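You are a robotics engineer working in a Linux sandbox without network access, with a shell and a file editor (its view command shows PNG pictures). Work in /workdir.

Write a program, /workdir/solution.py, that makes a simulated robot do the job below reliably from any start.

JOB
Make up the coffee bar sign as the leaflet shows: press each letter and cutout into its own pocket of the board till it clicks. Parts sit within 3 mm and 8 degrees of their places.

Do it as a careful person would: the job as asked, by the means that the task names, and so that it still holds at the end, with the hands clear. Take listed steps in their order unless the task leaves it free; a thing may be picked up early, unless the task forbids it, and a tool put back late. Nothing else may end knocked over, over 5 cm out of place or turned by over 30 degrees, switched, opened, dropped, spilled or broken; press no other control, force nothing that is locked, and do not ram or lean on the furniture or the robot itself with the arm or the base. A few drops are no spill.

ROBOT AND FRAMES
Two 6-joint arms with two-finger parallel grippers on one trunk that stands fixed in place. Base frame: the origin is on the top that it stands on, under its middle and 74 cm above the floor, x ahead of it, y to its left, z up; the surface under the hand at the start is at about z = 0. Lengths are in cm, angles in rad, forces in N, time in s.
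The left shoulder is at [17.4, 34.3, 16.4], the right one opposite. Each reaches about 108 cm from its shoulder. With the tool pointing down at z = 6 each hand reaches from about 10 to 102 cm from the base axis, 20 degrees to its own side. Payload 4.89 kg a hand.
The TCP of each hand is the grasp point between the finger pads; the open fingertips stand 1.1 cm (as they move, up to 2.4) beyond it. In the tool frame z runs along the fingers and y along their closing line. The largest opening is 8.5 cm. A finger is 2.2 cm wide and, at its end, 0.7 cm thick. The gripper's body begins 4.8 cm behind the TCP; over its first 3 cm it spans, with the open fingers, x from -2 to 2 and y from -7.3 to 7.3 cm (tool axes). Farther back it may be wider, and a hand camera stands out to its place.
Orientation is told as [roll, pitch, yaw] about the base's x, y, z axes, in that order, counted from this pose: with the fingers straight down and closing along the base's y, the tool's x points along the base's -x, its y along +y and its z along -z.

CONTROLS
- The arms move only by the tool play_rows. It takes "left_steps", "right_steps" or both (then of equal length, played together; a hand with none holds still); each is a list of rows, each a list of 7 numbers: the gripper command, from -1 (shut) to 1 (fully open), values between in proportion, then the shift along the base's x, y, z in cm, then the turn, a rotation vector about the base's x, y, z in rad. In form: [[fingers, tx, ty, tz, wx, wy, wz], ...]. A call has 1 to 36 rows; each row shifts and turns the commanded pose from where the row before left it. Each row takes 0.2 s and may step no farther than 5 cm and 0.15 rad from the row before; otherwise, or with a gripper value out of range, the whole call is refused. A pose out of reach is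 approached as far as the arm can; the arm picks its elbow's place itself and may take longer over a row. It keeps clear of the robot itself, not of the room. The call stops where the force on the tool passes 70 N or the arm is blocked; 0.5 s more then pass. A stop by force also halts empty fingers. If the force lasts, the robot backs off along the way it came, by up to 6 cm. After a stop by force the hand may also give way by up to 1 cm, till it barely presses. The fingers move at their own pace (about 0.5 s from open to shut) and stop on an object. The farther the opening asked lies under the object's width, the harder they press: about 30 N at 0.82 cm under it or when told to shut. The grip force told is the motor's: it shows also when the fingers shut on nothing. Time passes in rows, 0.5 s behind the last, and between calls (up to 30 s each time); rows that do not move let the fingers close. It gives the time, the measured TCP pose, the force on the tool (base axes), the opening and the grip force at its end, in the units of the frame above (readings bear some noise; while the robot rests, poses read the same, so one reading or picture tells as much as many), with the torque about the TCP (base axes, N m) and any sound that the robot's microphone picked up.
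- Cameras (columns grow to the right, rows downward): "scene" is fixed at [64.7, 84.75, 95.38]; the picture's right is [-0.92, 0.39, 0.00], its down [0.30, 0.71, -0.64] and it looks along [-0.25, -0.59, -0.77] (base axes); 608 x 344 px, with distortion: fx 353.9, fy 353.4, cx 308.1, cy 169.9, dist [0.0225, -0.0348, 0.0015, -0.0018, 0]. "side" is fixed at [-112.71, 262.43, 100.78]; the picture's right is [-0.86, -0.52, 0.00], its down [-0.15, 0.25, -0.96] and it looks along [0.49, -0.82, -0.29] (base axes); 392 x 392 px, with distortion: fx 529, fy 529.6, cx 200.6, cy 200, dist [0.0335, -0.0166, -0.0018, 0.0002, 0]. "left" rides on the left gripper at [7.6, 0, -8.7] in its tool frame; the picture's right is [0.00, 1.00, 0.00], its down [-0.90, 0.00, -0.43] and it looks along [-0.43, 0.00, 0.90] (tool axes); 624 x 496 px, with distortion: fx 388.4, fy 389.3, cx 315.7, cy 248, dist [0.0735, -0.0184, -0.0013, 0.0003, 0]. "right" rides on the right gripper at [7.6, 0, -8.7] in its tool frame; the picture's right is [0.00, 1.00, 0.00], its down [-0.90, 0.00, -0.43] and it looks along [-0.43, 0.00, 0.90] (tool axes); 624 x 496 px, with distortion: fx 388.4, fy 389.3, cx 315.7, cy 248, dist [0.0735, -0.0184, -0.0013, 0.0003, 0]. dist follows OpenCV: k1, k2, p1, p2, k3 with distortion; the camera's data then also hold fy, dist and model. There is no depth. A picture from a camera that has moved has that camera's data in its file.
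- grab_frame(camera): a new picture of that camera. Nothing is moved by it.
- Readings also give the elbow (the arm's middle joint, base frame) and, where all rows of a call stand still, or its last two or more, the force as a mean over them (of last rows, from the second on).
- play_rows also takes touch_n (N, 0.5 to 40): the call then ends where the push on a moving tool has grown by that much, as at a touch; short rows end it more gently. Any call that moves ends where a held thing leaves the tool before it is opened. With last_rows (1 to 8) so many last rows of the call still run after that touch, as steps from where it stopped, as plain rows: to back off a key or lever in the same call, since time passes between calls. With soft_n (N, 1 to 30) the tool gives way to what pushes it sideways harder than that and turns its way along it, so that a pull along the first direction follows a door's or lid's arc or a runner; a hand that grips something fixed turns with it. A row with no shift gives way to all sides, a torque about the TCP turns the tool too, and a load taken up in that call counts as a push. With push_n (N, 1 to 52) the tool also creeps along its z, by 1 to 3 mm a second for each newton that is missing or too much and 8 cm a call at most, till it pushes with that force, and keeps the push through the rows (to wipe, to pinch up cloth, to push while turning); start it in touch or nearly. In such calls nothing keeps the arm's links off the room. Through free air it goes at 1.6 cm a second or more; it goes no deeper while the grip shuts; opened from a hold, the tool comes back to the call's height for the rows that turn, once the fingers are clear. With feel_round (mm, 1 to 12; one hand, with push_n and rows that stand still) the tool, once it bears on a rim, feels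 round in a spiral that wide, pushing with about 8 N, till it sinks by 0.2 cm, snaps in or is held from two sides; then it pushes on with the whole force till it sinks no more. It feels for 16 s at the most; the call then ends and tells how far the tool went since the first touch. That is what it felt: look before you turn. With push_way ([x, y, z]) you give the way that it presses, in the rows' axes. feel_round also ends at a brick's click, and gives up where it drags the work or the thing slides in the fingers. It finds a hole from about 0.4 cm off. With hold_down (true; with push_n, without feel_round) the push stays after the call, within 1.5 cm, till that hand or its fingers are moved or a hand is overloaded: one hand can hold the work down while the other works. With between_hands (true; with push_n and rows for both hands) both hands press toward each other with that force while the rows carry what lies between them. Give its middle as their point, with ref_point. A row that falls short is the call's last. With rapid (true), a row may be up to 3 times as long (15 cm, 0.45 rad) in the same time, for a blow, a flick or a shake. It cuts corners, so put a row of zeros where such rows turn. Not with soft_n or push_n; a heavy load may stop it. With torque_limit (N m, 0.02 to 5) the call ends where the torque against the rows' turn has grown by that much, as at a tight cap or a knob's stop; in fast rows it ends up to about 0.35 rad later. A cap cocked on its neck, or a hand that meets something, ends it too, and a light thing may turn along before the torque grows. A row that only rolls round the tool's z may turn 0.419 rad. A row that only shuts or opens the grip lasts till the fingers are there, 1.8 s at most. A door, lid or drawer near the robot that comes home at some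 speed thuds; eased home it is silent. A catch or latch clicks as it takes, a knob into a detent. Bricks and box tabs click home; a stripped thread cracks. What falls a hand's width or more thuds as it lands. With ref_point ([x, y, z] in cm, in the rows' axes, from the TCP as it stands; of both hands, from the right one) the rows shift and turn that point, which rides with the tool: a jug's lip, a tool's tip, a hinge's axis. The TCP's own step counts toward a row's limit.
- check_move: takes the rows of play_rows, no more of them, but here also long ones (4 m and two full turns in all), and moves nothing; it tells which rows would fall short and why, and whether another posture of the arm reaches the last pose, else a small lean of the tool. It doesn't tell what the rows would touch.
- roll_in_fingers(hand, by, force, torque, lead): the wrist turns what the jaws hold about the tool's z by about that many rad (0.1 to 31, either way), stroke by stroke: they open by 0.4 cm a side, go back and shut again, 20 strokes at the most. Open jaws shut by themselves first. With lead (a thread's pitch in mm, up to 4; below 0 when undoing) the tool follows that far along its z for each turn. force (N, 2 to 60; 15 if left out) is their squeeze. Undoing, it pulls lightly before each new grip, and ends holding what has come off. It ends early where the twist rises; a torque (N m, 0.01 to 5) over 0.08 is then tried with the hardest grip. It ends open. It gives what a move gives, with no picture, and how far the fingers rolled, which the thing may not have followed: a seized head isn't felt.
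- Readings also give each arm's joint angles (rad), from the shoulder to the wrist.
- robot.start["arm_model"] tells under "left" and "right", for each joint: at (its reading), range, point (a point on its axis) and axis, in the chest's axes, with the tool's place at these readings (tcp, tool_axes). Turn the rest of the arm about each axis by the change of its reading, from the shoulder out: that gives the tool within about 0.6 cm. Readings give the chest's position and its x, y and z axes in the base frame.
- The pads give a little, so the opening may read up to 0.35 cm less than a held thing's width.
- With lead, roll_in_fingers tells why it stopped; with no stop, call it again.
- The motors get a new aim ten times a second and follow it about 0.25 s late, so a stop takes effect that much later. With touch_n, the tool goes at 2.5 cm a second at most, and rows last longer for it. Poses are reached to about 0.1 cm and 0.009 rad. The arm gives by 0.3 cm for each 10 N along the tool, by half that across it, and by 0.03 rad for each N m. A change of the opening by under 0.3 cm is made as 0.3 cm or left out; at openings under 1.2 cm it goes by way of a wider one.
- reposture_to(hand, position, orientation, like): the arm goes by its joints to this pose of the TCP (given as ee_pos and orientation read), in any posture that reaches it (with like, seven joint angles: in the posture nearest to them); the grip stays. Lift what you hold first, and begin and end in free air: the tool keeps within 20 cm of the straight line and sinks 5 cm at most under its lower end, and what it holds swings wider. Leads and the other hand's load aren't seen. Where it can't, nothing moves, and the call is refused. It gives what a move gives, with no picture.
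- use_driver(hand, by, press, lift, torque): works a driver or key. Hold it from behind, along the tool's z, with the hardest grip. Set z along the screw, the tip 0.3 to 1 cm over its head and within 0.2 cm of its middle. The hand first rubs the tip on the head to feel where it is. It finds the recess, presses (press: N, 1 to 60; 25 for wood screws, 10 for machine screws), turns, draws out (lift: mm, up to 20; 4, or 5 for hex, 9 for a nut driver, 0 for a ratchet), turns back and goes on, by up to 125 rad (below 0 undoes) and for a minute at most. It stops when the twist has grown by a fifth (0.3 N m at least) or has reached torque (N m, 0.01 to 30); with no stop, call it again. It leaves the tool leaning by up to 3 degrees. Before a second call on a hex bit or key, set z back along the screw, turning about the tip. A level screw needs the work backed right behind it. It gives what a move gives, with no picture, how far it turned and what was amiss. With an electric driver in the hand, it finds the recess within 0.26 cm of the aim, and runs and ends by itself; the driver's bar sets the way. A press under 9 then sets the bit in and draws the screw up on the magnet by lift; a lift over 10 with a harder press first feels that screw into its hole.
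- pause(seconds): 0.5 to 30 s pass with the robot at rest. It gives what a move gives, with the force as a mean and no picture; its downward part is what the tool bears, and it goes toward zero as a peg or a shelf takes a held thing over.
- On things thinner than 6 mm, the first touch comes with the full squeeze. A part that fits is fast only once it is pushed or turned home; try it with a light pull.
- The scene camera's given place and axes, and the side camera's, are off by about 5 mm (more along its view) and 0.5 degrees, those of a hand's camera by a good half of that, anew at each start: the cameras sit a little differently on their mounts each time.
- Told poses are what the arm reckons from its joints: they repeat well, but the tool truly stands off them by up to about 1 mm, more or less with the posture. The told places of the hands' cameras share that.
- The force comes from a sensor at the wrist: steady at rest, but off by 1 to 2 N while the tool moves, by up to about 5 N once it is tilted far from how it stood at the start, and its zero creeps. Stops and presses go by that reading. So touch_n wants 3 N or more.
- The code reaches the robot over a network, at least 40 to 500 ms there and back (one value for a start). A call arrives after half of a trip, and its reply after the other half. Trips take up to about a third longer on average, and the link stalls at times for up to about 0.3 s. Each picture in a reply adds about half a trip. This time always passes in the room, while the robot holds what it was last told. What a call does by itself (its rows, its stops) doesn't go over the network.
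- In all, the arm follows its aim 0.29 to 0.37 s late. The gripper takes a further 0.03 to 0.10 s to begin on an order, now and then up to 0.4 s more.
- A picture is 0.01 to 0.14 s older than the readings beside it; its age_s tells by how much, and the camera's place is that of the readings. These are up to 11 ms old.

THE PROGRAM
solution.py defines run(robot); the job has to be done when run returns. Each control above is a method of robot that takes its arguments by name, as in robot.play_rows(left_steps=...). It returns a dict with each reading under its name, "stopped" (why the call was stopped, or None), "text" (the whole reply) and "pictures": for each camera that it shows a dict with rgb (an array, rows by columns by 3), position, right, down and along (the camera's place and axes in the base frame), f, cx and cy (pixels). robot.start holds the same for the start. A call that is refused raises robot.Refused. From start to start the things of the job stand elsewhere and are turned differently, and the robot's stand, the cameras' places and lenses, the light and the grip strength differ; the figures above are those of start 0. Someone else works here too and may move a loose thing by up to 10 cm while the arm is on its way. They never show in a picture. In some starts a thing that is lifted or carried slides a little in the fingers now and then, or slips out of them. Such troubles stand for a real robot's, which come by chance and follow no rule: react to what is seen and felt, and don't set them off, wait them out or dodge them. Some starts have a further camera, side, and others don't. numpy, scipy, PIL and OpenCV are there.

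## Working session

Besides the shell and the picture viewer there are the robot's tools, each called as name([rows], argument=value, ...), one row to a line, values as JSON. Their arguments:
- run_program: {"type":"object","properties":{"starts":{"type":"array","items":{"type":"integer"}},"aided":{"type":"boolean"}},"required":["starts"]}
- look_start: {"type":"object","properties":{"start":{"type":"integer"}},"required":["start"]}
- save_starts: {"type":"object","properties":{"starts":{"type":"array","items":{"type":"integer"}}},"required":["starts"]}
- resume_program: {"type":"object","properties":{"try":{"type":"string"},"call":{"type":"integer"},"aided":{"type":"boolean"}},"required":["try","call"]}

Start 0 reads:
time_s: 0.0
left_ee_pos: [47.62, 79.69, 30.91]
left_orientation: [0.0, 0.0, 0.0]
left_force: [0.0, 0.0, 0.0]
left_ft_torque: [0.0, 0.0, 0.0]
left_opening: 8.52
left_grasp_force: 0.1
left_joint angles: [-0.977, 0.129, 0.0, 1.529, 1.658, 1.571, -0.977]
left_elbow: [9.71, 46.1, 58.59]
right_ee_pos: [54.27, -14.34, 27.94]
right_orientation: [0.003, -0.002, -0.003]
right_force: [0.0, 0.0, 0.0]
right_ft_torque: [0.0, 0.0, 0.0]
right_opening: 8.52
right_grasp_force: 0.0
right_joint angles: [0.276, 0.124, 0.0, 1.613, 1.74, 1.569, 0.279]
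right_elbow: [10.89, -39.9, 58.59]
chest position: [-0.02, -0.01, 16.41]
chest axes: [[1.0, -0.0004, 0.0], [0.0004, 1.0, 0.0], [0.0, 0.0, 1.0]]
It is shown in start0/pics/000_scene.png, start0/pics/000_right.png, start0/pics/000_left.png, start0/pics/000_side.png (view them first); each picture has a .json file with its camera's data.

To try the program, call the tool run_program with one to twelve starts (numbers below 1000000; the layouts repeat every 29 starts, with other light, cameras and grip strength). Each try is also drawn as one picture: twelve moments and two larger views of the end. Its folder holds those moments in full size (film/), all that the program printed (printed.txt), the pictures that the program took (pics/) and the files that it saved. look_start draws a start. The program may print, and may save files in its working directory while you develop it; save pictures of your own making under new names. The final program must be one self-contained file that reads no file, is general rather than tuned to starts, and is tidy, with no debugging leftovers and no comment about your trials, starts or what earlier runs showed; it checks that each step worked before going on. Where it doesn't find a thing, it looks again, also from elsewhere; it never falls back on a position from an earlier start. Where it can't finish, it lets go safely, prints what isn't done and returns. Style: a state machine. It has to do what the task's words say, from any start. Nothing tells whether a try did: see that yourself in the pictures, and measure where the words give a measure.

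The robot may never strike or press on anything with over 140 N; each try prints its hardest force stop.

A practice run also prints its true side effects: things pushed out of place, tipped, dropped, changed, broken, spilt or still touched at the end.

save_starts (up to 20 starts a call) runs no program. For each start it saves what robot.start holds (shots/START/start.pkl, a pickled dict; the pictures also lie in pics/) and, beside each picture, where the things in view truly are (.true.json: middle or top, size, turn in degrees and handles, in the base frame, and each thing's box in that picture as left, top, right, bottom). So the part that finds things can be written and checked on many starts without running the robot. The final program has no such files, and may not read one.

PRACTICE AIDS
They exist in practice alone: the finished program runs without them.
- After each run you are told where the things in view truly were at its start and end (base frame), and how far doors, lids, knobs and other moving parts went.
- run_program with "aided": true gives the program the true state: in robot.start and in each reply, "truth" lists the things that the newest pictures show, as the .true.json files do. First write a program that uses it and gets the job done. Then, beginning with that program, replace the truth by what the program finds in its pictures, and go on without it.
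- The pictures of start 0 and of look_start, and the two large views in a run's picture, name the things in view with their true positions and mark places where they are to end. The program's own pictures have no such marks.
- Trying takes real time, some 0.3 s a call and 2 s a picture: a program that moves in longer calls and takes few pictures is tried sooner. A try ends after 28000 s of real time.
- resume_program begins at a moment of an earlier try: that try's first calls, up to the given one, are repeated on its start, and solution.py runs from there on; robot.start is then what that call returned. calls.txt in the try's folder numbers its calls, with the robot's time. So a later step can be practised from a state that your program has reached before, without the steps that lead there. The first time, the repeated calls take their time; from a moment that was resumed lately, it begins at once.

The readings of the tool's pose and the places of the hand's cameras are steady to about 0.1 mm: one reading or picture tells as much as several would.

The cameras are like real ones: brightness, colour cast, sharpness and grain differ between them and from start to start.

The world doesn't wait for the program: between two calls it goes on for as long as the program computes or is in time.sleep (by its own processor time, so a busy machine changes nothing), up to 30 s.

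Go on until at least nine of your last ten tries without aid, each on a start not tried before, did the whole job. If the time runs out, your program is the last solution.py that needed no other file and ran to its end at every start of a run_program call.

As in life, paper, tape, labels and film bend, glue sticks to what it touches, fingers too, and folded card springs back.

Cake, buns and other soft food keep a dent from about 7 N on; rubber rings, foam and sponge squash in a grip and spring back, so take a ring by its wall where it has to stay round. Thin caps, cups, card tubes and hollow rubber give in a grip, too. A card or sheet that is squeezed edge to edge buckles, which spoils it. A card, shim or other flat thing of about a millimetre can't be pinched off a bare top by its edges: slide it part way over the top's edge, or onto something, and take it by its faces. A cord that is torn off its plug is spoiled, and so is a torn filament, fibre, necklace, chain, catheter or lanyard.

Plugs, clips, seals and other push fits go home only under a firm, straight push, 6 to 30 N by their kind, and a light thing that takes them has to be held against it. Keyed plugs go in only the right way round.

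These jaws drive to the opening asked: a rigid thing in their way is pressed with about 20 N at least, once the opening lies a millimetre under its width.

```bash
cd /workdir; ls -laR . | head -50; for f in start0/pics/*.json; do echo $f; cat $f; echo; done; nproc; free -g; python3 -c "import cv2, scipy, numpy; print(cv2.__version__, scipy.__version__, numpy.__version__)"; python3 --version
```

```text
.:
total 16
drwxr-xr-x  4 agent agent 4096 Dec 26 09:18 .
drwxr-xr-x 22 root  root  4096 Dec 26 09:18 ..
drwxr-xr-x  2 agent agent 4096 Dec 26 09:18 pics
drwxr-xr-x  3 agent agent 4096 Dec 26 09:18 start0

./pics:
total 8
drwxr-xr-x 2 agent agent 4096 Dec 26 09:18 .
drwxr-xr-x 4 agent agent 4096 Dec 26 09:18 ..

./start0:
total 12
drwxr-xr-x 3 agent agent 4096 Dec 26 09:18 .
drwxr-xr-x 4 agent agent 4096 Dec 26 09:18 ..
drwxr-xr-x 2 agent agent 4096 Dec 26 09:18 pics

./start0/pics:
total 1308
drwxr-xr-x 2 agent agent   4096 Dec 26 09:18 .
drwxr-xr-x 3 agent agent   4096 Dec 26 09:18 ..
-rw-r--r-- 1 agent agent    271 Jan  1  1970 000_left.json
-rw-r--r-- 1 agent agent 371666 Jan  1  1970 000_left.png
-rw-r--r-- 1 agent agent    267 Jan  1  1970 000_right.json
-rw-r--r-- 1 agent agent 428302 Jan  1  1970 000_right.png
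-rw-r--r-- 1 agent agent    273 Jan  1  1970 000_scene.json
-rw-r--r-- 1 agent agent 267226 Jan  1  1970 000_scene.png
-rw-r--r-- 1 agent agent    276 Jan  1  1970 000_side.json
-rw-r--r-- 1 agent agent 240578 Jan  1  1970 000_side.png
start0/pics/000_left.json
{"position": [39.98, 79.76, 39.5], "right": [0.0001, 1.0, -0.0009], "down": [0.9031, 0.0003, 0.4294], "along": [0.4294, -0.0009, -0.9031], "f": 388.4, "cx": 315.7, "cy": 248.0, "fy": 389.3, "dist": [0.0735, -0.0184, -0.0013, 0.0003, 0], "model": "radial", "age_s": 0.023}
start0/pics/000_right.json
{"position": [46.64, -14.3, 36.55], "right": [0.003, 1.0, 0.0021], "down": [0.902, -0.0037, 0.4317], "along": [0.4317, 0.0006, -0.902], "f": 388.4, "cx": 315.7, "cy": 248.0, "fy": 389.3, "dist": [0.0735, -0.0184, -0.0013, 0.0003, 0], "model": "radial", "age_s": 0.03}
start0/pics/000_scene.json
{"position": [64.7, 84.75, 95.38], "right": [-0.9221, 0.3869, 0.0], "down": [0.2988, 0.7122, -0.6352], "along": [-0.2457, -0.5857, -0.7724], "f": 353.9, "cx": 308.1, "cy": 169.9, "fy": 353.4, "dist": [0.0225, -0.0348, 0.0015, -0.0018, 0], "model": "radial", "age_s": 0.109}
start0/pics/000_side.json
{"position": [-112.71, 262.43, 100.78], "right": [-0.8557, -0.5175, 0.0], "down": [-0.1512, 0.25, -0.9564], "along": [0.4949, -0.8184, -0.2921], "f": 529.0, "cx": 200.6, "cy": 200.0, "fy": 529.6, "dist": [0.0335, -0.0166, -0.0018, 0.0002, 0], "model": "radial", "age_s": 0.08}
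2
               total        used        free      shared  buff/cache   available
Mem:               3           0           3           0           0           3
Swap:              0           0           0
4.12.0 1.16.1 2.3.5
Python 3.13.15
```

View /workdir/start0/pics/000_scene.png

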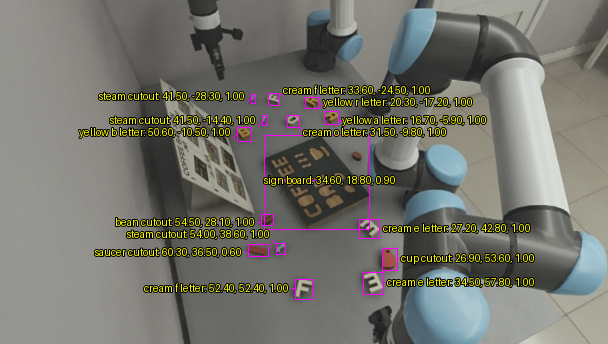

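View /workdir/start0/pics/000_right.png

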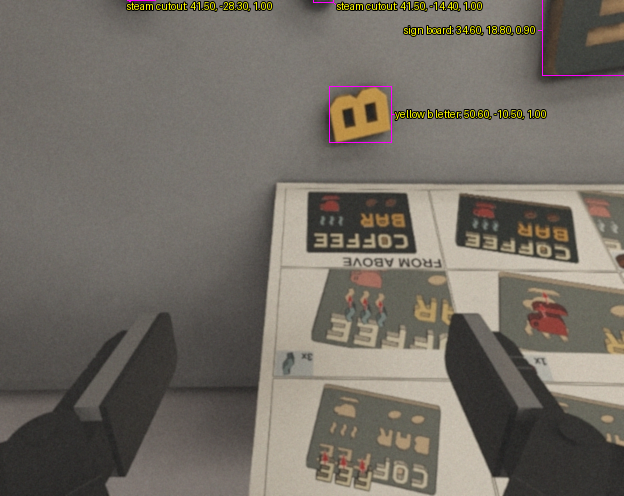

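View /workdir/start0/pics/000_left.png

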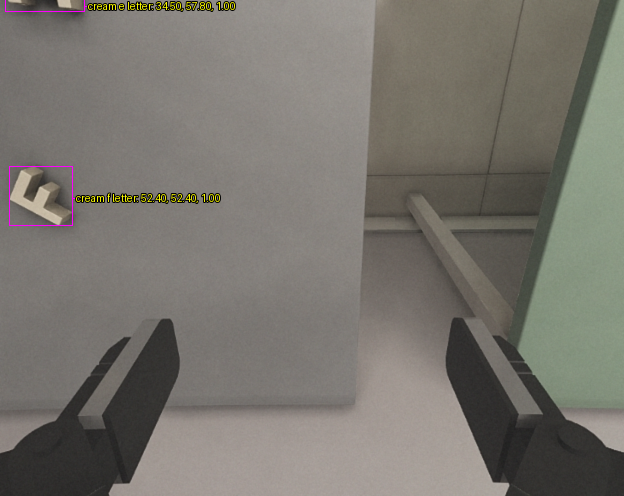

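View /workdir/start0/pics/000_side.png

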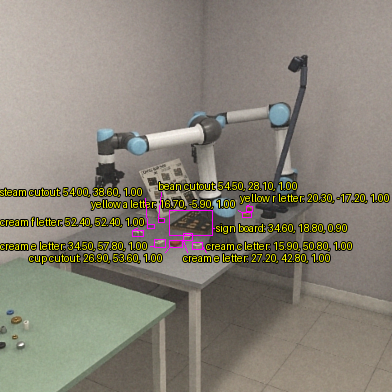

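save_starts(starts=[0,1,2,3,4,5,6,7,8,9,10,11,12,13,14,15,16,17,18,19])

```text
shots/0: start.pkl, pics/000_scene.true.json, pics/000_right.true.json, pics/000_left.true.json, pics/000_side.true.json
shots/1: start.pkl, pics/000_scene.true.json, pics/000_right.true.json, pics/000_left.true.json, pics/000_side.true.json
shots/2: start.pkl, pics/000_scene.true.json, pics/000_right.true.json, pics/000_left.true.json, pics/000_side.true.json
shots/3: start.pkl, pics/000_scene.true.json, pics/000_right.true.json, pics/000_left.true.json, pics/000_side.true.json
shots/4: start.pkl, pics/000_scene.true.json, pics/000_right.true.json, pics/000_left.true.json, pics/000_side.true.json
shots/5: start.pkl, pics/000_scene.true.json, pics/000_right.true.json, pics/000_left.true.json, pics/000_side.true.json
shots/6: start.pkl, pics/000_scene.true.json, pics/000_right.true.json, pics/000_left.true.json, pics/000_side.true.json
shots/7: start.pkl, pics/000_scene.true.json, pics/000_right.true.json, pics/000_left.true.json, pics/000_side.true.json
shots/8: start.pkl, pics/000_scene.true.json, pics/000_right.true.json, pics/000_left.true.json, pics/000_side.true.json
shots/9: start.pkl, pics/000_scene.true.json, pics/000_right.true.json, pics/000_left.true.json, pics/000_side.true.json
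shots/10: start.pkl, pics/000_scene.true.json, pics/000_right.true.json, pics/000_left.true.json, pics/000_side.true.json
shots/11: start.pkl, pics/000_scene.true.json, pics/000_right.true.json, pics/000_left.true.json, pics/000_side.true.json
shots/12: start.pkl, pics/000_scene.true.json, pics/000_right.true.json, pics/000_left.true.json, pics/000_side.true.json
shots/13: start.pkl, pics/000_scene.true.json, pics/000_right.true.json, pics/000_left.true.json, pics/000_side.true.json
shots/14: start.pkl, pics/000_scene.true.json, pics/000_right.true.json, pics/000_left.true.json, pics/000_side.true.json
shots/15: start.pkl, pics/000_scene.true.json, pics/000_right.true.json, pics/000_left.true.json, pics/000_side.true.json
shots/16: start.pkl, pics/000_scene.true.json, pics/000_right.true.json, pics/000_left.true.json, pics/000_side.true.json
shots/17: start.pkl, pics/000_scene.true.json, pics/000_right.true.json, pics/000_left.true.json, pics/000_side.true.json
shots/18: start.pkl, pics/000_scene.true.json, pics/000_right.true.json, pics/000_left.true.json, pics/000_side.true.json
shots/19: start.pkl, pics/000_scene.true.json, pics/000_right.true.json, pics/000_left.true.json, pics/000_side.true.json
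```

```bash
cd /workdir; ls -R shots/0; cat shots/0/pics/000_scene.true.json; echo; python3 -c "
import pickle
d=pickle.load(open('shots/0/start.pkl','rb'))
for k,v in d.items():
    if k=='pictures':
        for c,p in v.items(): print(c,{a:(b if a!='rgb' else b.shape) for a,b in p.items()})
    else: print(k,repr(v))
"
```

```text
shots/0:
pics
start.pkl

shots/0/pics:
000_left.json
000_left.png
000_left.true.json
000_right.json
000_right.png
000_right.true.json
000_scene.json
000_scene.png
000_scene.true.json
000_side.json
000_side.png
000_side.true.json
{"time_s": 0.0, "things": [{"name": "sign board", "centre": [34.6, 18.8, 0.9], "size": [31.0, 23.0, 1.8], "yaw": -83.0, "tilt": 0, "foot_top_z": [0.0, 1.8], "box": [264, 135, 369, 229]}, {"name": "cream c letter", "centre": [15.9, 50.8, 1.0], "size": [3.6, 4.8, 1.9], "yaw": -8.0, "tilt": 0, "foot_top_z": [0.0, 1.9]}, {"name": "cream o letter", "centre": [31.5, -9.8, 1.0], "size": [3.6, 4.8, 1.9], "yaw": 111.0, "tilt": 0, "foot_top_z": [0.0, 1.9], "box": [287, 115, 299, 127]}, {"name": "cream f letter", "centre": [33.6, -24.5, 1.0], "size": [3.6, 4.8, 1.9], "yaw": -135.0, "tilt": 0, "foot_top_z": [0.0, 1.9], "box": [268, 93, 279, 105]}, {"name": "cream f letter", "centre": [52.4, 52.4, 1.0], "size": [3.6, 4.8, 1.9], "yaw": 144.0, "tilt": 0, "foot_top_z": [0.0, 1.9], "box": [295, 279, 312, 299]}, {"name": "cream e letter", "centre": [27.2, 42.8, 1.0], "size": [3.6, 4.8, 1.9], "yaw": 17.0, "tilt": 0, "foot_top_z": [0.0, 1.9], "box": [359, 219, 379, 238]}, {"name": "cream e letter", "centre": [34.5, 57.8, 1.0], "size": [3.6, 4.8, 1.9], "yaw": -4.0, "tilt": 0, "foot_top_z": [0.0, 1.9], "box": [363, 272, 383, 294]}, {"name": "yellow b letter", "centre": [50.6, -10.5, 1.0], "size": [3.6, 4.8, 1.9], "yaw": -167.0, "tilt": 0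, "foot_top_z": [0.0, 1.9], "box": [237, 127, 251, 141]}, {"name": "yellow a letter", "centre": [16.7, -5.9, 1.0], "size": [3.6, 4.8, 1.9], "yaw": 107.0, "tilt": 0, "foot_top_z": [0.0, 1.9], "box": [324, 111, 338, 124]}, {"name": "yellow r letter", "centre": [20.3, -17.2, 1.0], "size": [3.6, 4.8, 1.9], "yaw": -151.0, "tilt": 0, "foot_top_z": [0.0, 1.9], "box": [305, 97, 319, 108]}, {"name": "cup cutout", "centre": [26.9, 53.6, 1.0], "size": [5.8, 3.8, 1.9], "yaw": -119.0, "tilt": 0, "foot_top_z": [0.0, 1.9], "box": [382, 248, 397, 270]}, {"name": "saucer cutout", "centre": [60.3, 36.5, 0.6], "size": [5.6, 1.2, 1.9], "yaw": 143.0, "tilt": 90, "foot_top_z": [0.0, 1.2], "box": [248, 244, 268, 256]}, {"name": "steam cutout", "centre": [41.5, -28.3, 1.0], "size": [1.6, 3.6, 1.9], "yaw": 156.0, "tilt": 0, "foot_top_z": [0.0, 1.9], "box": [251, 94, 255, 103]}, {"name": "steam cutout", "centre": [41.5, -14.4, 1.0], "size": [1.6, 3.6, 1.9], "yaw": 156.0, "tilt": 0, "foot_top_z": [0.0, 1.9], "box": [262, 115, 267, 125]}, {"name": "steam cutout", "centre": [54.0, 38.6, 1.0], "size": [1.6, 3.6, 1.9], "yaw": -56.0, "tilt": 0, "foot_top_z": [0.0, 1.9], "box": [276, 243, 285, 254]}, {"name": "bean cutout", "centre": [54.5, 28.1, 1.0], "size": [3.4, 2.8, 1.9], "yaw": -18.0, "tilt": 0, "foot_top_z": [0.0, 1.9], "box": [261, 214, 273, 225]}]}
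stopped None
text 'time_s: 0.0\nleft_ee_pos: [47.62, 79.69, 30.91]\nleft_orientation: [0.0, 0.0, 0.0]\nleft_force: [0.0, 0.0, 0.0]\nleft_ft_torque: [0.0, 0.0, 0.0]\nleft_opening: 8.52\nleft_grasp_force: 0.1\nleft_joint angles: [-0.977, 0.129, 0.0, 1.529, 1.658, 1.571, -0.977]\nleft_elbow: [9.71, 46.1, 58.59]\nright_ee_pos: [54.27, -14.34, 27.94]\nright_orientation: [0.003, -0.002, -0.003]\nright_force: [0.0, 0.0, 0.0]\nright_ft_torque: [0.0, 0.0, 0.0]\nright_opening: 8.52\nright_grasp_force: 0.0\nright_joint angles: [0.276, 0.124, 0.0, 1.613, 1.74, 1.569, 0.279]\nright_elbow: [10.89, -39.9, 58.59]\nchest position: [-0.02, -0.01, 16.41]\nchest axes: [[1.0, -0.0004, 0.0], [0.0004, 1.0, 0.0], [0.0, 0.0, 1.0]]'
time_s 0.0
left_ee_pos [47.62, 79.69, 30.91]
left_orientation [0.0, 0.0, 0.0]
left_force [0.0, 0.0, 0.0]
left_ft_torque [0.0, 0.0, 0.0]
left_opening 8.52
left_grasp_force 0.1
left_joint angles [-0.977, 0.129, 0.0, 1.529, 1.658, 1.571, -0.977]
left_elbow [9.71, 46.1, 58.59]
right_ee_pos [54.27, -14.34, 27.94]
right_orientation [0.003, -0.002, -0.003]
right_force [0.0, 0.0, 0.0]
right_ft_torque [0.0, 0.0, 0.0]
right_opening 8.52
right_grasp_force 0.0
right_joint angles [0.276, 0.124, 0.0, 1.613, 1.74, 1.569, 0.279]
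right_elbow [10.89, -39.9, 58.59]
chest position [-0.02, -0.01, 16.41]
chest axes [[1.0, -0.0004, 0.0], [0.0004, 1.0, 0.0], [0.0, 0.0, 1.0]]
scene {'position': array([64.7 , 84.75, 95.38]), 'right': array([-0.9221,  0.3869,  0.    ]), 'down': array([ 0.2988,  0.7122, -0.6352]), 'along': array([-0.2457, -0.5857, -0.7724]), 'f': 353.9, 'cx': 308.1, 'cy': 169.9, 'fy': 353.4, 'dist': array([ 0.0225, -0.0348,  0.0015, -0.0018,  0.    ]), 'model': 'radial', 'age_s': 0.109, 'rgb': (344, 608, 3)}
right {'position': array([ 46.64, -14.3 ,  36.55]), 'right': array([0.003 , 1.    , 0.0021]), 'down': array([ 0.902 , -0.0037,  0.4317]), 'along': array([ 4.317e-01,  6.000e-04, -9.020e-01]), 'f': 388.4, 'cx': 315.7, 'cy': 248.0, 'fy': 389.3, 'dist': array([ 0.0735, -0.0184, -0.0013,  0.0003,  0.    ]), 'model': 'radial', 'age_s': 0.03, 'rgb': (496, 624, 3)}
left {'position': array([39.98, 79.76, 39.5 ]), 'right': array([ 1.e-04,  1.e+00, -9.e-04]), 'down': array([9.031e-01, 3.000e-04, 4.294e-01]), 'along': array([ 4.294e-01, -9.000e-04, -9.031e-01]), 'f': 388.4, 'cx': 315.7, 'cy': 248.0, 'fy': 389.3, 'dist': array([ 0.0735, -0.0184, -0.0013,  0.0003,  0.    ]), 'model': 'radial', 'age_s': 0.023, 'rgb': (496, 624, 3)}
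side {'position': array([-112.71,  262.43,  100.78]), 'right': array([-0.8557, -0.5175,  0.    ]), 'down': array([-0.1512,  0.25  , -0.9564]), 'along': array([ 0.4949, -0.8184, -0.2921]), 'f': 529.0, 'cx': 200.6, 'cy': 200.0, 'fy': 529.6, 'dist': array([ 0.0335, -0.0166, -0.0018,  0.0002,  0.    ]), 'model': 'radial', 'age_s': 0.08, 'rgb': (392, 392, 3)}
arm_model {'left': {'at': [-0.97756, 0.12881, 0.0, 1.52908, 1.65771, 1.5708, -0.97738], 'range': [[-2.96706, 2.96706], [-1.65806, 1.95477], [0.0, 0.0], [0.03491, 2.86234], [-1.15192, 4.76475], [-2.96706, 2.96706], [-3.05433, 3.05433]], 'point': [[6.0, 42.0, 0.0], [17.44, 34.29, 0.0], [17.44, 34.29, 0.0], [9.63, 46.13, 42.15], [31.46, 78.51, 38.74], [41.99, 71.41, 38.74], [47.58, 79.7, 28.74]], 'axis': [[0.0, 0.0, -1.0], [-0.8292, 0.559, 0.0], [0.0, 0.0, 0.0], [-0.8292, 0.559, 0.0], [0.8292, -0.559, 0.0], [0.559, 0.8292, -0.0002], [0.0001, 0.0002, 1.0]], 'slides': [False, False, False, False, False, False, False], 'tcp': [47.58, 79.7, 14.53], 'tool_axes': [[-1.0, -0.0002, 0.0001], [-0.0002, 1.0, -0.0002], [-0.0001, -0.0002, -1.0]]}, 'right': {'at': [0.27629, 0.12427, 0.0, 1.61181, 1.7394, 1.56853, 0.2789], 'range': [[-2.96706, 2.96706], [-1.65806, 1.95477], [0.0, 0.0], [0.03491, 2.86234], [-1.15192, 4.76475], [-2.96706, 2.96706], [-3.05433, 3.05433]], 'point': [[6.0, -42.0, 0.0], [2.24, -28.72, 0.0], [2.24, -28.72, 0.0], [10.88, -39.89, 42.18], [48.08, -29.34, 35.72], [44.62, -17.12, 35.72], [54.26, -14.37, 25.75]], 'axis': [[0.0, 0.0, 1.0], [-0.2727, 0.9621, 0.0], [0.0, 0.0, 0.0], [-0.2727, 0.9621, 0.0], [0.2727, -0.9621, 0.0], [-0.9621, -0.2727, -0.0032], [0.0024, 0.0031, -1.0]], 'slides': [False, False, False, False, False, False, False], 'tcp': [54.3, -14.32, 11.55], 'tool_axes': [[-1.0, 0.0026, -0.0024], [0.0026, 1.0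, 0.0031], [0.0024, 0.0031, -1.0]]}}
```

save_starts(starts=[20,21,22,23,24,25,26,27,28])

```text
shots/20: start.pkl, pics/000_scene.true.json, pics/000_right.true.json, pics/000_left.true.json, pics/000_side.true.json
shots/21: start.pkl, pics/000_scene.true.json, pics/000_right.true.json, pics/000_left.true.json, pics/000_side.true.json
shots/22: start.pkl, pics/000_scene.true.json, pics/000_right.true.json, pics/000_left.true.json, pics/000_side.true.json
shots/23: start.pkl, pics/000_scene.true.json, pics/000_right.true.json, pics/000_left.true.json, pics/000_side.true.json
shots/24: start.pkl, pics/000_scene.true.json, pics/000_right.true.json, pics/000_left.true.json, pics/000_side.true.json
shots/25: start.pkl, pics/000_scene.true.json, pics/000_right.true.json, pics/000_left.true.json, pics/000_side.true.json
shots/26: start.pkl, pics/000_scene.true.json, pics/000_right.true.json, pics/000_left.true.json, pics/000_side.true.json
shots/27: start.pkl, pics/000_scene.true.json, pics/000_right.true.json, pics/000_left.true.json, pics/000_side.true.json
shots/28: start.pkl, pics/000_scene.true.json, pics/000_right.true.json, pics/000_left.true.json, pics/000_side.true.json
```

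```bash
cd /workdir; mkdir -p v; cat > mont.py <<'E'
import cv2, numpy as np, sys
def mont(ims, cols):
    h=max(i.shape[0] for i in ims); w=max(i.shape[1] for i in ims)
    rows=(len(ims)+cols-1)//cols
    M=np.zeros((rows*h,cols*w,3),np.uint8)
    for k,i in enumerate(ims):
        if i.ndim==2: i=cv2.cvtColor(i,cv2.COLOR_GRAY2BGR)
        M[k//cols*h:k//cols*h+i.shape[0],k%cols*w:k%cols*w+i.shape[1]]=i
    return M
E
python3 -c "
from mont import *
for j in range(3):
    ims=[]
    for s in range(j*10,min(29,j*10+10)):
        i=cv2.imread(f'shots/{s}/pics/000_scene.png'); cv2.putText(i,str(s),(5,25),0,0.9,(0,255,255),2); ims.append(i)
    cv2.imwrite(f'v/m{j}.png',mont(ims,3))
import json,pickle,glob
for s in range(29):
    d=pickle.load(open(f'shots/{s}/start.pkl','rb'))
    T={}
    t=json.load(open(f'shots/{s}/pics/000_scene.true.json'))['things']
    print(s,list(d['pictures']),d['left_ee_pos'],d['right_ee_pos'],d['chest position'],d['pictures']['scene']['position'])
    print('   ',' '.join(f\"{x['name'].replace(' letter','').replace(' cutout','').replace(' ','_')}({x['centre'][0]:.0f},{x['centre'][1]:.0f},{x['yaw']:.0f}{',T%d'%x['tilt'] if x['tilt'] else ''})\" for x in t))
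"
```

```text
0 ['scene', 'right', 'left', 'side'] [47.62, 79.69, 30.91] [54.27, -14.34, 27.94] [-0.02, -0.01, 16.41] [64.7  84.75 95.38]
    sign_board(35,19,-83) cream_c(16,51,-8) cream_o(32,-10,111) cream_f(34,-24,-135) cream_f(52,52,144) cream_e(27,43,17) cream_e(34,58,-4) yellow_b(51,-10,-167) yellow_a(17,-6,107) yellow_r(20,-17,-151) cup(27,54,-119) saucer(60,36,143,T90) steam(42,-28,156) steam(42,-14,156) steam(54,39,-56) bean(54,28,-18)
1 ['scene', 'right', 'left', 'side'] [38.03, 83.74, 25.97] [54.61, -12.97, 30.61] [-0.0, 0.02, 16.42] [-9.77  1.19 83.99]
    sign_board(36,20,-90) cream_c(41,62,-22) cream_o(45,2,-90) cream_f(14,-25,-160) cream_f(20,70,-134) cream_e(31,43,79) cream_e(16,22,100) yellow_b(22,-2,74) yellow_a(15,7,-30) yellow_r(38,-21,79) cup(50,62,-147) saucer(42,54,54,T90) steam(33,-2,33) steam(39,-8,32) steam(27,58,81) bean(51,16,-65)
2 ['scene', 'right', 'left', 'side'] [50.04, 35.73, 30.41] [60.72, -21.44, 24.07] [0.02, 0.01, 16.4] [ 14.26  93.25 127.01]
    sign_board(39,8,-83) cream_c(21,40,110) cream_o(35,-25,-152) cream_f(21,-19,39) cream_f(20,53,-32) cream_e(30,32,-156) cream_e(36,55,-49) yellow_b(33,-34,116) yellow_a(20,-12,13) yellow_r(12,-29,159) cup(46,37,-144) saucer(59,48,-72,T90) steam(29,-12,-78) steam(52,-18,54) steam(53,31,-43) bean(20,14,-67)
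3 ['scene', 'right', 'left', 'side'] [54.69, 12.35, 34.54] [48.12, -41.98, 33.16] [0.01, -0.02, 16.39] [36.27 79.22 81.09]
    sign_board(36,0,-90) cream_c(10,29,-94) cream_o(36,-26,112) cream_f(23,-30,-159) cream_f(45,40,59) cream_e(22,44,20) cream_e(13,5,-51) yellow_b(46,-26,-68) yellow_a(17,-22,28) yellow_r(57,-30,7) cup(36,48,51) saucer(7,16,35,T90) steam(26,-22,157) steam(31,-38,139) steam(34,38,-47) bean(42,20,101)
4 ['scene', 'right', 'left', 'side'] [56.09, -1.54, 30.83] [44.8, -57.22, 31.35] [-0.0, 0.0, 16.39] [ 69.05 -43.58 103.3 ]
    sign_board(35,0,-89) cream_c(26,31,160) cream_o(44,-29,30) cream_f(37,-48,-105) cream_f(15,26,136) cream_e(45,32,-155) cream_e(36,22,-160) yellow_b(29,-23,-101) yellow_a(37,-27,161) yellow_r(21,-43,-112) cup(20,49,74) saucer(25,22,89,T90) steam(17,-30,-166) steam(44,-20,-171) steam(51,-1,103) bean(16,2,-91)
5 ['scene', 'right', 'left', 'side'] [56.63, 24.36, 25.5] [57.51, -22.62, 26.52] [0.0, -0.0, 16.4] [10.77 82.17 73.32]
    sign_board(39,2,-91) cream_c(17,33,50) cream_o(45,-24,-14) cream_f(36,-34,120) cream_f(37,23,-19) cream_e(14,13,5) cream_e(31,53,-1) yellow_b(23,-23,89) yellow_a(20,-14,-85) yellow_r(47,-34,102) cup(45,43,-7) saucer(12,1,130,T90) steam(36,-20,113) steam(30,-44,31) steam(34,38,-79) bean(24,39,53)
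6 ['scene', 'right', 'left', 'side'] [56.12, -0.26, 30.47] [46.47, -42.72, 28.77] [-0.0, 0.0, 16.39] [10.28 68.22 67.96]
    sign_board(37,-12,-87) cream_c(37,28,-135) cream_o(46,-53,-9) cream_f(21,-41,6) cream_f(47,24,-93) cream_e(34,17,0) cream_e(18,34,58) yellow_b(25,-55,-138) yellow_a(18,-18,171) yellow_r(40,-34,104) cup(57,21,-127) saucer(28,13,67,T90) steam(53,-48,-169) steam(52,-15,-166) steam(19,-2,-17) bean(52,12,-24)
7 ['scene', 'right', 'left', 'side'] [55.46, 34.86, 34.74] [53.3, -17.51, 30.46] [0.0, -0.01, 16.4] [  5.34  -8.41 113.1 ]
    sign_board(36,4,-88) cream_c(34,26,108) cream_o(23,-16,-76) cream_f(31,-34,-118) cream_f(19,22,118) cream_e(27,28,-10) cream_e(11,29,156) yellow_b(45,-32,-99) yellow_a(14,-4,-87) yellow_r(5,-22,-89) cup(38,50,174) saucer(29,50,124,T90) steam(19,2,40) steam(19,-22,111) steam(14,8,-43) bean(32,35,-117)
8 ['scene', 'right', 'left', 'side'] [61.54, 12.11, 25.71] [52.8, -41.21, 24.39] [-0.01, 0.01, 16.38] [ 72.82 -42.6   93.95]
    sign_board(37,-4,177) cream_c(57,31,-128) cream_o(29,-22,70) cream_f(11,17,30) cream_e(29,30,-78) cream_e(44,16,-128) yellow_b(20,-44,-85) yellow_a(55,-43,95) yellow_r(40,-30,18) cup(40,41,-6) saucer(37,14,-92,T90) steam(47,-22,154) steam(16,-9,-158) steam(50,19,-175) bean(8,26,63) bean(30,-30,139)
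9 ['scene', 'right', 'left', 'side'] [17.78, 81.93, 26.76] [47.37, 3.13, 25.59] [-0.0, -0.0, 16.41] [53.97 93.55 97.18]
    sign_board(35,22,-90) cream_c(19,16,128) cream_o(28,-4,-51) cream_f(8,-12,18) cream_f(50,52,-136) cream_e(14,57,-136) cream_e(39,53,-162) yellow_b(40,-2,104) yellow_a(54,-18,-81) yellow_r(37,-11,172) cup(36,43,145) saucer(28,55,-145,T90) steam(20,-12,-175) steam(12,13,145) steam(46,63,-72) bean(23,44,171)
10 ['scene', 'right', 'left', 'side'] [56.05, -2.91, 30.35] [29.76, -77.16, 24.28] [0.01, -0.01, 16.39] [ 67.53 -90.41  88.61]
    sign_board(31,-18,-2) cream_c(46,31,-38) cream_o(36,-38,78) cream_f(26,-59,164) cream_f(58,19,85) cream_e(46,3,85) cream_e(20,14,-48) yellow_b(50,-54,39) yellow_a(27,-47,-162) yellow_r(18,-65,62) cup(30,22,50) saucer(51,11,150,T90) steam(38,-70,30) steam(12,-54,-162) steam(39,0,-104) bean(21,-1,-43)
11 ['scene', 'right', 'left', 'side'] [39.16, 45.89, 28.14] [47.45, 0.63, 29.22] [0.0, -0.0, 16.41] [71.1  84.13 83.22]
    sign_board(22,17,180) cream_c(35,61,-28) cream_o(41,-1,48) cream_f(49,-12,135) cream_f(13,56,-12) cream_e(31,52,-101) cream_e(22,38,-154) yellow_b(34,-12,-93) yellow_a(29,-26,66) yellow_r(17,-1,-160) cup(43,43,-91) saucer(40,34,-124,T90) steam(9,-6,-84) steam(26,1,-61) steam(22,71,-30) bean(47,68,-72)
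12 ['scene', 'right', 'left', 'side'] [63.25, 39.38, 31.42] [66.58, -18.93, 25.3] [0.03, 0.01, 16.38] [-1.3  89.21 75.94]
    sign_board(27,10,99) cream_c(47,35,-60) cream_o(16,-33,-90) cream_f(4,-15,-39) cream_f(37,37,-32) cream_e(26,32,49) cream_e(26,58,143) yellow_b(42,-40,58) yellow_a(61,-19,-10) yellow_r(30,-14,102) cup(28,46,-98) saucer(47,14,152,T90) steam(52,-17,135) steam(46,-28,-29) steam(39,55,144) bean(53,2,-57)
13 ['scene', 'right', 'left', 'side'] [64.58, 32.13, 31.94] [63.36, -32.16, 31.13] [-0.01, 0.01, 16.4] [ 5.07 95.81 69.8 ]
    sign_board(37,12,-91) cream_c(28,40,33) cream_o(16,-7,-176) cream_f(57,-29,-164) cream_f(18,32,165) cream_e(30,60,-176) cream_e(18,21,166) yellow_b(34,-23,116) yellow_a(21,-34,170) yellow_r(24,-19,94) cup(63,34,-98) saucer(24,48,95,T90) steam(53,-15,-104) steam(44,-16,73) steam(39,36,-158) bean(20,13,-158)
14 ['scene', 'right', 'left', 'side'] [46.43, 31.43, 32.69] [54.22, -14.2, 24.86] [-0.01, -0.0, 16.4] [ 22.01 -57.95  95.36]
    sign_board(39,8,-83) cream_c(48,42,-30) cream_o(50,-18,-117) cream_f(20,-34,171) cream_f(62,35,-11) cream_e(18,12,146) cream_e(34,57,172) yellow_b(36,-36,-32) yellow_a(20,22,0) yellow_r(59,-19,115) cup(38,42,135) saucer(44,29,67,T90) steam(41,-14,-43) steam(37,-29,-113) steam(11,27,40) bean(29,44,-78)
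15 ['scene', 'right', 'left', 'side'] [18.67, 78.32, 30.83] [56.11, -1.02, 31.63] [-0.02, -0.0, 16.4] [53.73 94.3  85.97]
    sign_board(31,20,-165) cream_c(22,47,3) cream_o(30,-14,-145) cream_f(35,-30,-61) cream_f(16,58,-34) cream_e(38,42,179) cream_e(42,61,126) yellow_b(45,-11,89) yellow_a(24,-4,47) yellow_r(23,-22,-11) cup(30,45,98) saucer(40,50,-141,T90) steam(12,-1,31) steam(42,-2,-2) steam(43,39,86) bean(44,43,93)
16 ['scene', 'right', 'left', 'side'] [49.68, 43.18, 34.38] [47.47, 0.6, 29.74] [0.01, 0.01, 16.39] [-13.02  85.11  80.46]
    sign_board(36,9,-89) cream_c(46,50,46) cream_o(14,-31,-149) cream_f(10,4,47) cream_f(32,32,-69) cream_e(21,39,173) cream_e(43,58,175) yellow_b(31,-25,24) yellow_a(30,-12,108) yellow_r(14,-22,148) cup(44,41,180) saucer(40,30,-175,T90) steam(46,-11,-95) steam(45,-20,31) steam(21,19,-44) bean(22,29,127)
17 ['scene', 'right', 'left', 'side'] [62.0, 4.6, 29.54] [55.15, -59.05, 30.23] [0.02, -0.02, 16.4] [ 51.76  -1.42 119.5 ]
    sign_board(18,-1,92) cream_c(37,27,-117) cream_o(2,-28,-156) cream_f(58,-25,-146) cream_f(40,19,120) cream_e(37,5,101) cream_e(2,14,34) yellow_b(26,-23,121) yellow_a(48,-52,84) yellow_r(20,-35,173) cup(26,41,26) saucer(19,23,-21,T90) steam(42,-47,-91) steam(26,-49,66) steam(34,-3,-42) bean(9,29,32)
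18 ['scene', 'right', 'left', 'side'] [51.35, 22.54, 28.35] [61.69, -26.33, 28.04] [-0.0, 0.0, 16.43] [24.93 83.8  75.99]
    sign_board(29,5,174) cream_c(52,38,-103) cream_o(18,-29,176) cream_f(21,-13,170) cream_f(8,29,-88) cream_e(50,15,165) cream_e(50,47,129) yellow_b(52,-10,24) yellow_a(31,-36,103) yellow_r(40,-29,-124) cup(30,49,-118) saucer(56,28,156,T90) steam(50,-25,159) steam(28,-12,-129) steam(37,34,129) bean(42,29,-96)
19 ['scene', 'right', 'left', 'side'] [56.0, 3.47, 26.58] [49.45, -35.08, 25.5] [0.01, -0.01, 16.4] [ 38.09  93.5  100.62]
    sign_board(31,-4,-90) cream_c(22,17,68) cream_f(19,-26,145) cream_f(12,12,104) cream_e(34,25,-6) cream_e(30,32,-68) yellow_b(32,-31,7) yellow_a(48,-18,-18) yellow_r(53,-41,117) cup(37,17,-86) saucer(29,16,99,T90) steam(37,-56,-48) steam(28,-46,107) steam(41,36,12) bean(53,27,-115) bean(41,-31,97)
20 ['scene', 'right', 'left', 'side'] [59.39, 29.21, 27.69] [59.69, -25.42, 27.09] [-0.0, 0.0, 16.4] [ 24.91 -60.11  92.83]
    sign_board(33,7,90) cream_c(44,32,165) cream_o(34,-35,-168) cream_f(31,-28,84) cream_f(29,38,-121) cream_e(30,46,66) cream_e(30,30,55) yellow_b(24,-35,-28) yellow_a(45,-36,91) yellow_r(38,-24,126) cup(58,29,167) saucer(38,28,100,T90) steam(17,-33,57) steam(52,1,-21) steam(11,14,-34) bean(21,39,-175)
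21 ['scene', 'right', 'left', 'side'] [53.34, 17.39, 27.27] [61.8, -40.11, 34.74] [0.0, -0.0, 16.38] [13.   61.82 94.84]
    sign_board(29,2,175) cream_c(23,43,-13) cream_o(17,-23,118) cream_f(27,-41,97) cream_f(24,31,123) cream_e(50,42,92) cream_e(42,38,95) yellow_b(36,-34,-165) yellow_a(45,-38,61) yellow_r(29,-34,-166) cup(38,22,-32) saucer(50,29,-60,T90) steam(53,-21,71) steam(52,-29,113) steam(30,18,-148) bean(15,34,-23)
22 ['scene', 'right', 'left', 'side'] [60.69, 37.63, 30.54] [46.77, -8.08, 34.86] [-0.0, -0.0, 16.38] [ 44.64 124.84  80.98]
    sign_board(31,11,4) cream_c(18,29,171) cream_o(43,-23,-132) cream_f(42,-38,-176) cream_f(31,42,-159) cream_e(58,36,124) cream_e(34,55,34) yellow_b(51,-14,-67) yellow_a(14,-12,125) yellow_r(42,-8,99) cup(39,42,63) saucer(42,34,-113,T90) steam(53,-7,-12) steam(25,-22,-161) steam(32,36,99) bean(25,34,76)
23 ['scene', 'right', 'left', 'side'] [38.66, -3.49, 34.72] [15.3, -79.49, 27.62] [0.01, 0.0, 16.41] [ 58.4  -81.38 100.54]
    sign_board(36,-21,-93) cream_c(15,3,-101) cream_o(38,-51,-131) cream_f(17,-25,-18) cream_f(25,11,37) cream_e(47,7,-99) cream_e(33,3,-177) yellow_b(36,-68,11) yellow_a(26,-42,113) yellow_r(19,-63,-23) cup(45,24,88) saucer(47,16,-29,T90) steam(35,-60,-48) steam(31,-48,-34) steam(40,5,176) bean(16,20,15)
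24 ['scene', 'right', 'left', 'side'] [53.6, 16.62, 28.75] [53.65, -27.34, 31.82] [-0.01, 0.01, 16.41] [ 0.8  84.75 71.42]
    sign_board(36,5,-90) cream_c(27,26,88) cream_o(45,-20,-174) cream_f(44,-35,107) cream_f(28,39,4) cream_e(19,18,74) cream_e(41,50,77) yellow_b(27,-15,-112) yellow_a(37,-19,1) yellow_r(52,-4,-10) cup(32,54,14) saucer(52,41,78,T90) steam(32,-27,-156) steam(19,-25,-138) steam(33,25,175) bean(18,4,-39)
25 ['scene', 'right', 'left', 'side'] [59.64, 24.25, 29.6] [62.28, -39.67, 31.88] [0.01, 0.01, 16.41] [  8.35   8.05 117.38]
    sign_board(39,-1,-94) cream_c(33,22,-67) cream_o(52,-32,-157) cream_f(32,-28,77) cream_f(20,12,61) cream_e(15,32,-178) cream_e(41,36,-71) yellow_b(36,-44,-152) yellow_a(32,-22,-43) yellow_r(18,-15,-32) cup(51,24,-87) saucer(41,25,55,T90) steam(4,-12,-5) steam(13,-26,-23) steam(33,32,-50) bean(16,1,-45)
26 ['scene', 'right', 'left', 'side'] [47.41, 1.52, 29.51] [49.71, -54.1, 30.88] [-0.01, 0.0, 16.4] [23.67 74.84 76.86]
    sign_board(36,-10,-90) cream_c(16,-8,-129) cream_o(57,-43,78) cream_f(27,-45,162) cream_f(9,26,-171) cream_e(35,25,81) cream_e(38,42,48) yellow_b(44,-32,-41) yellow_a(17,-21,119) yellow_r(26,-30,-108) cup(43,14,77) saucer(36,16,82,T90) steam(46,-43,-136) steam(13,-30,-73) steam(18,12,63) bean(17,6,-37)
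27 ['scene', 'right', 'left', 'side'] [58.13, 25.29, 33.25] [53.32, -17.44, 32.22] [0.01, -0.01, 16.4] [31.78 82.34 76.54]
    sign_board(34,-4,-89) cream_c(36,25,-16) cream_o(36,-29,-158) cream_f(41,-40,-37) cream_f(13,24,-30) cream_e(58,41,-27) cream_e(29,36,-33) yellow_b(20,-32,93) yellow_a(13,-12,-107) yellow_r(46,-25,-80) cup(39,39,7) saucer(50,14,72,T90) steam(51,-6,-78) steam(18,-25,46) steam(13,31,154) bean(46,51,-113)
28 ['scene', 'right', 'left', 'side'] [67.17, 25.22, 24.98] [52.59, -19.4, 26.04] [-0.01, -0.0, 16.39] [52.38 76.67 69.5 ]
    sign_board(29,4,-83) cream_c(19,47,118) cream_o(22,-34,88) cream_f(14,-18,128) cream_f(19,34,-173) cream_e(34,25,-75) cream_e(21,25,-19) yellow_b(32,-39,-135) yellow_a(24,-23,-148) yellow_r(3,-16,-149) cup(28,44,-98) saucer(35,34,-172,T90) steam(36,-22,-178) steam(11,-10,69) steam(-4,26,-114) bean(9,18,-37)
```

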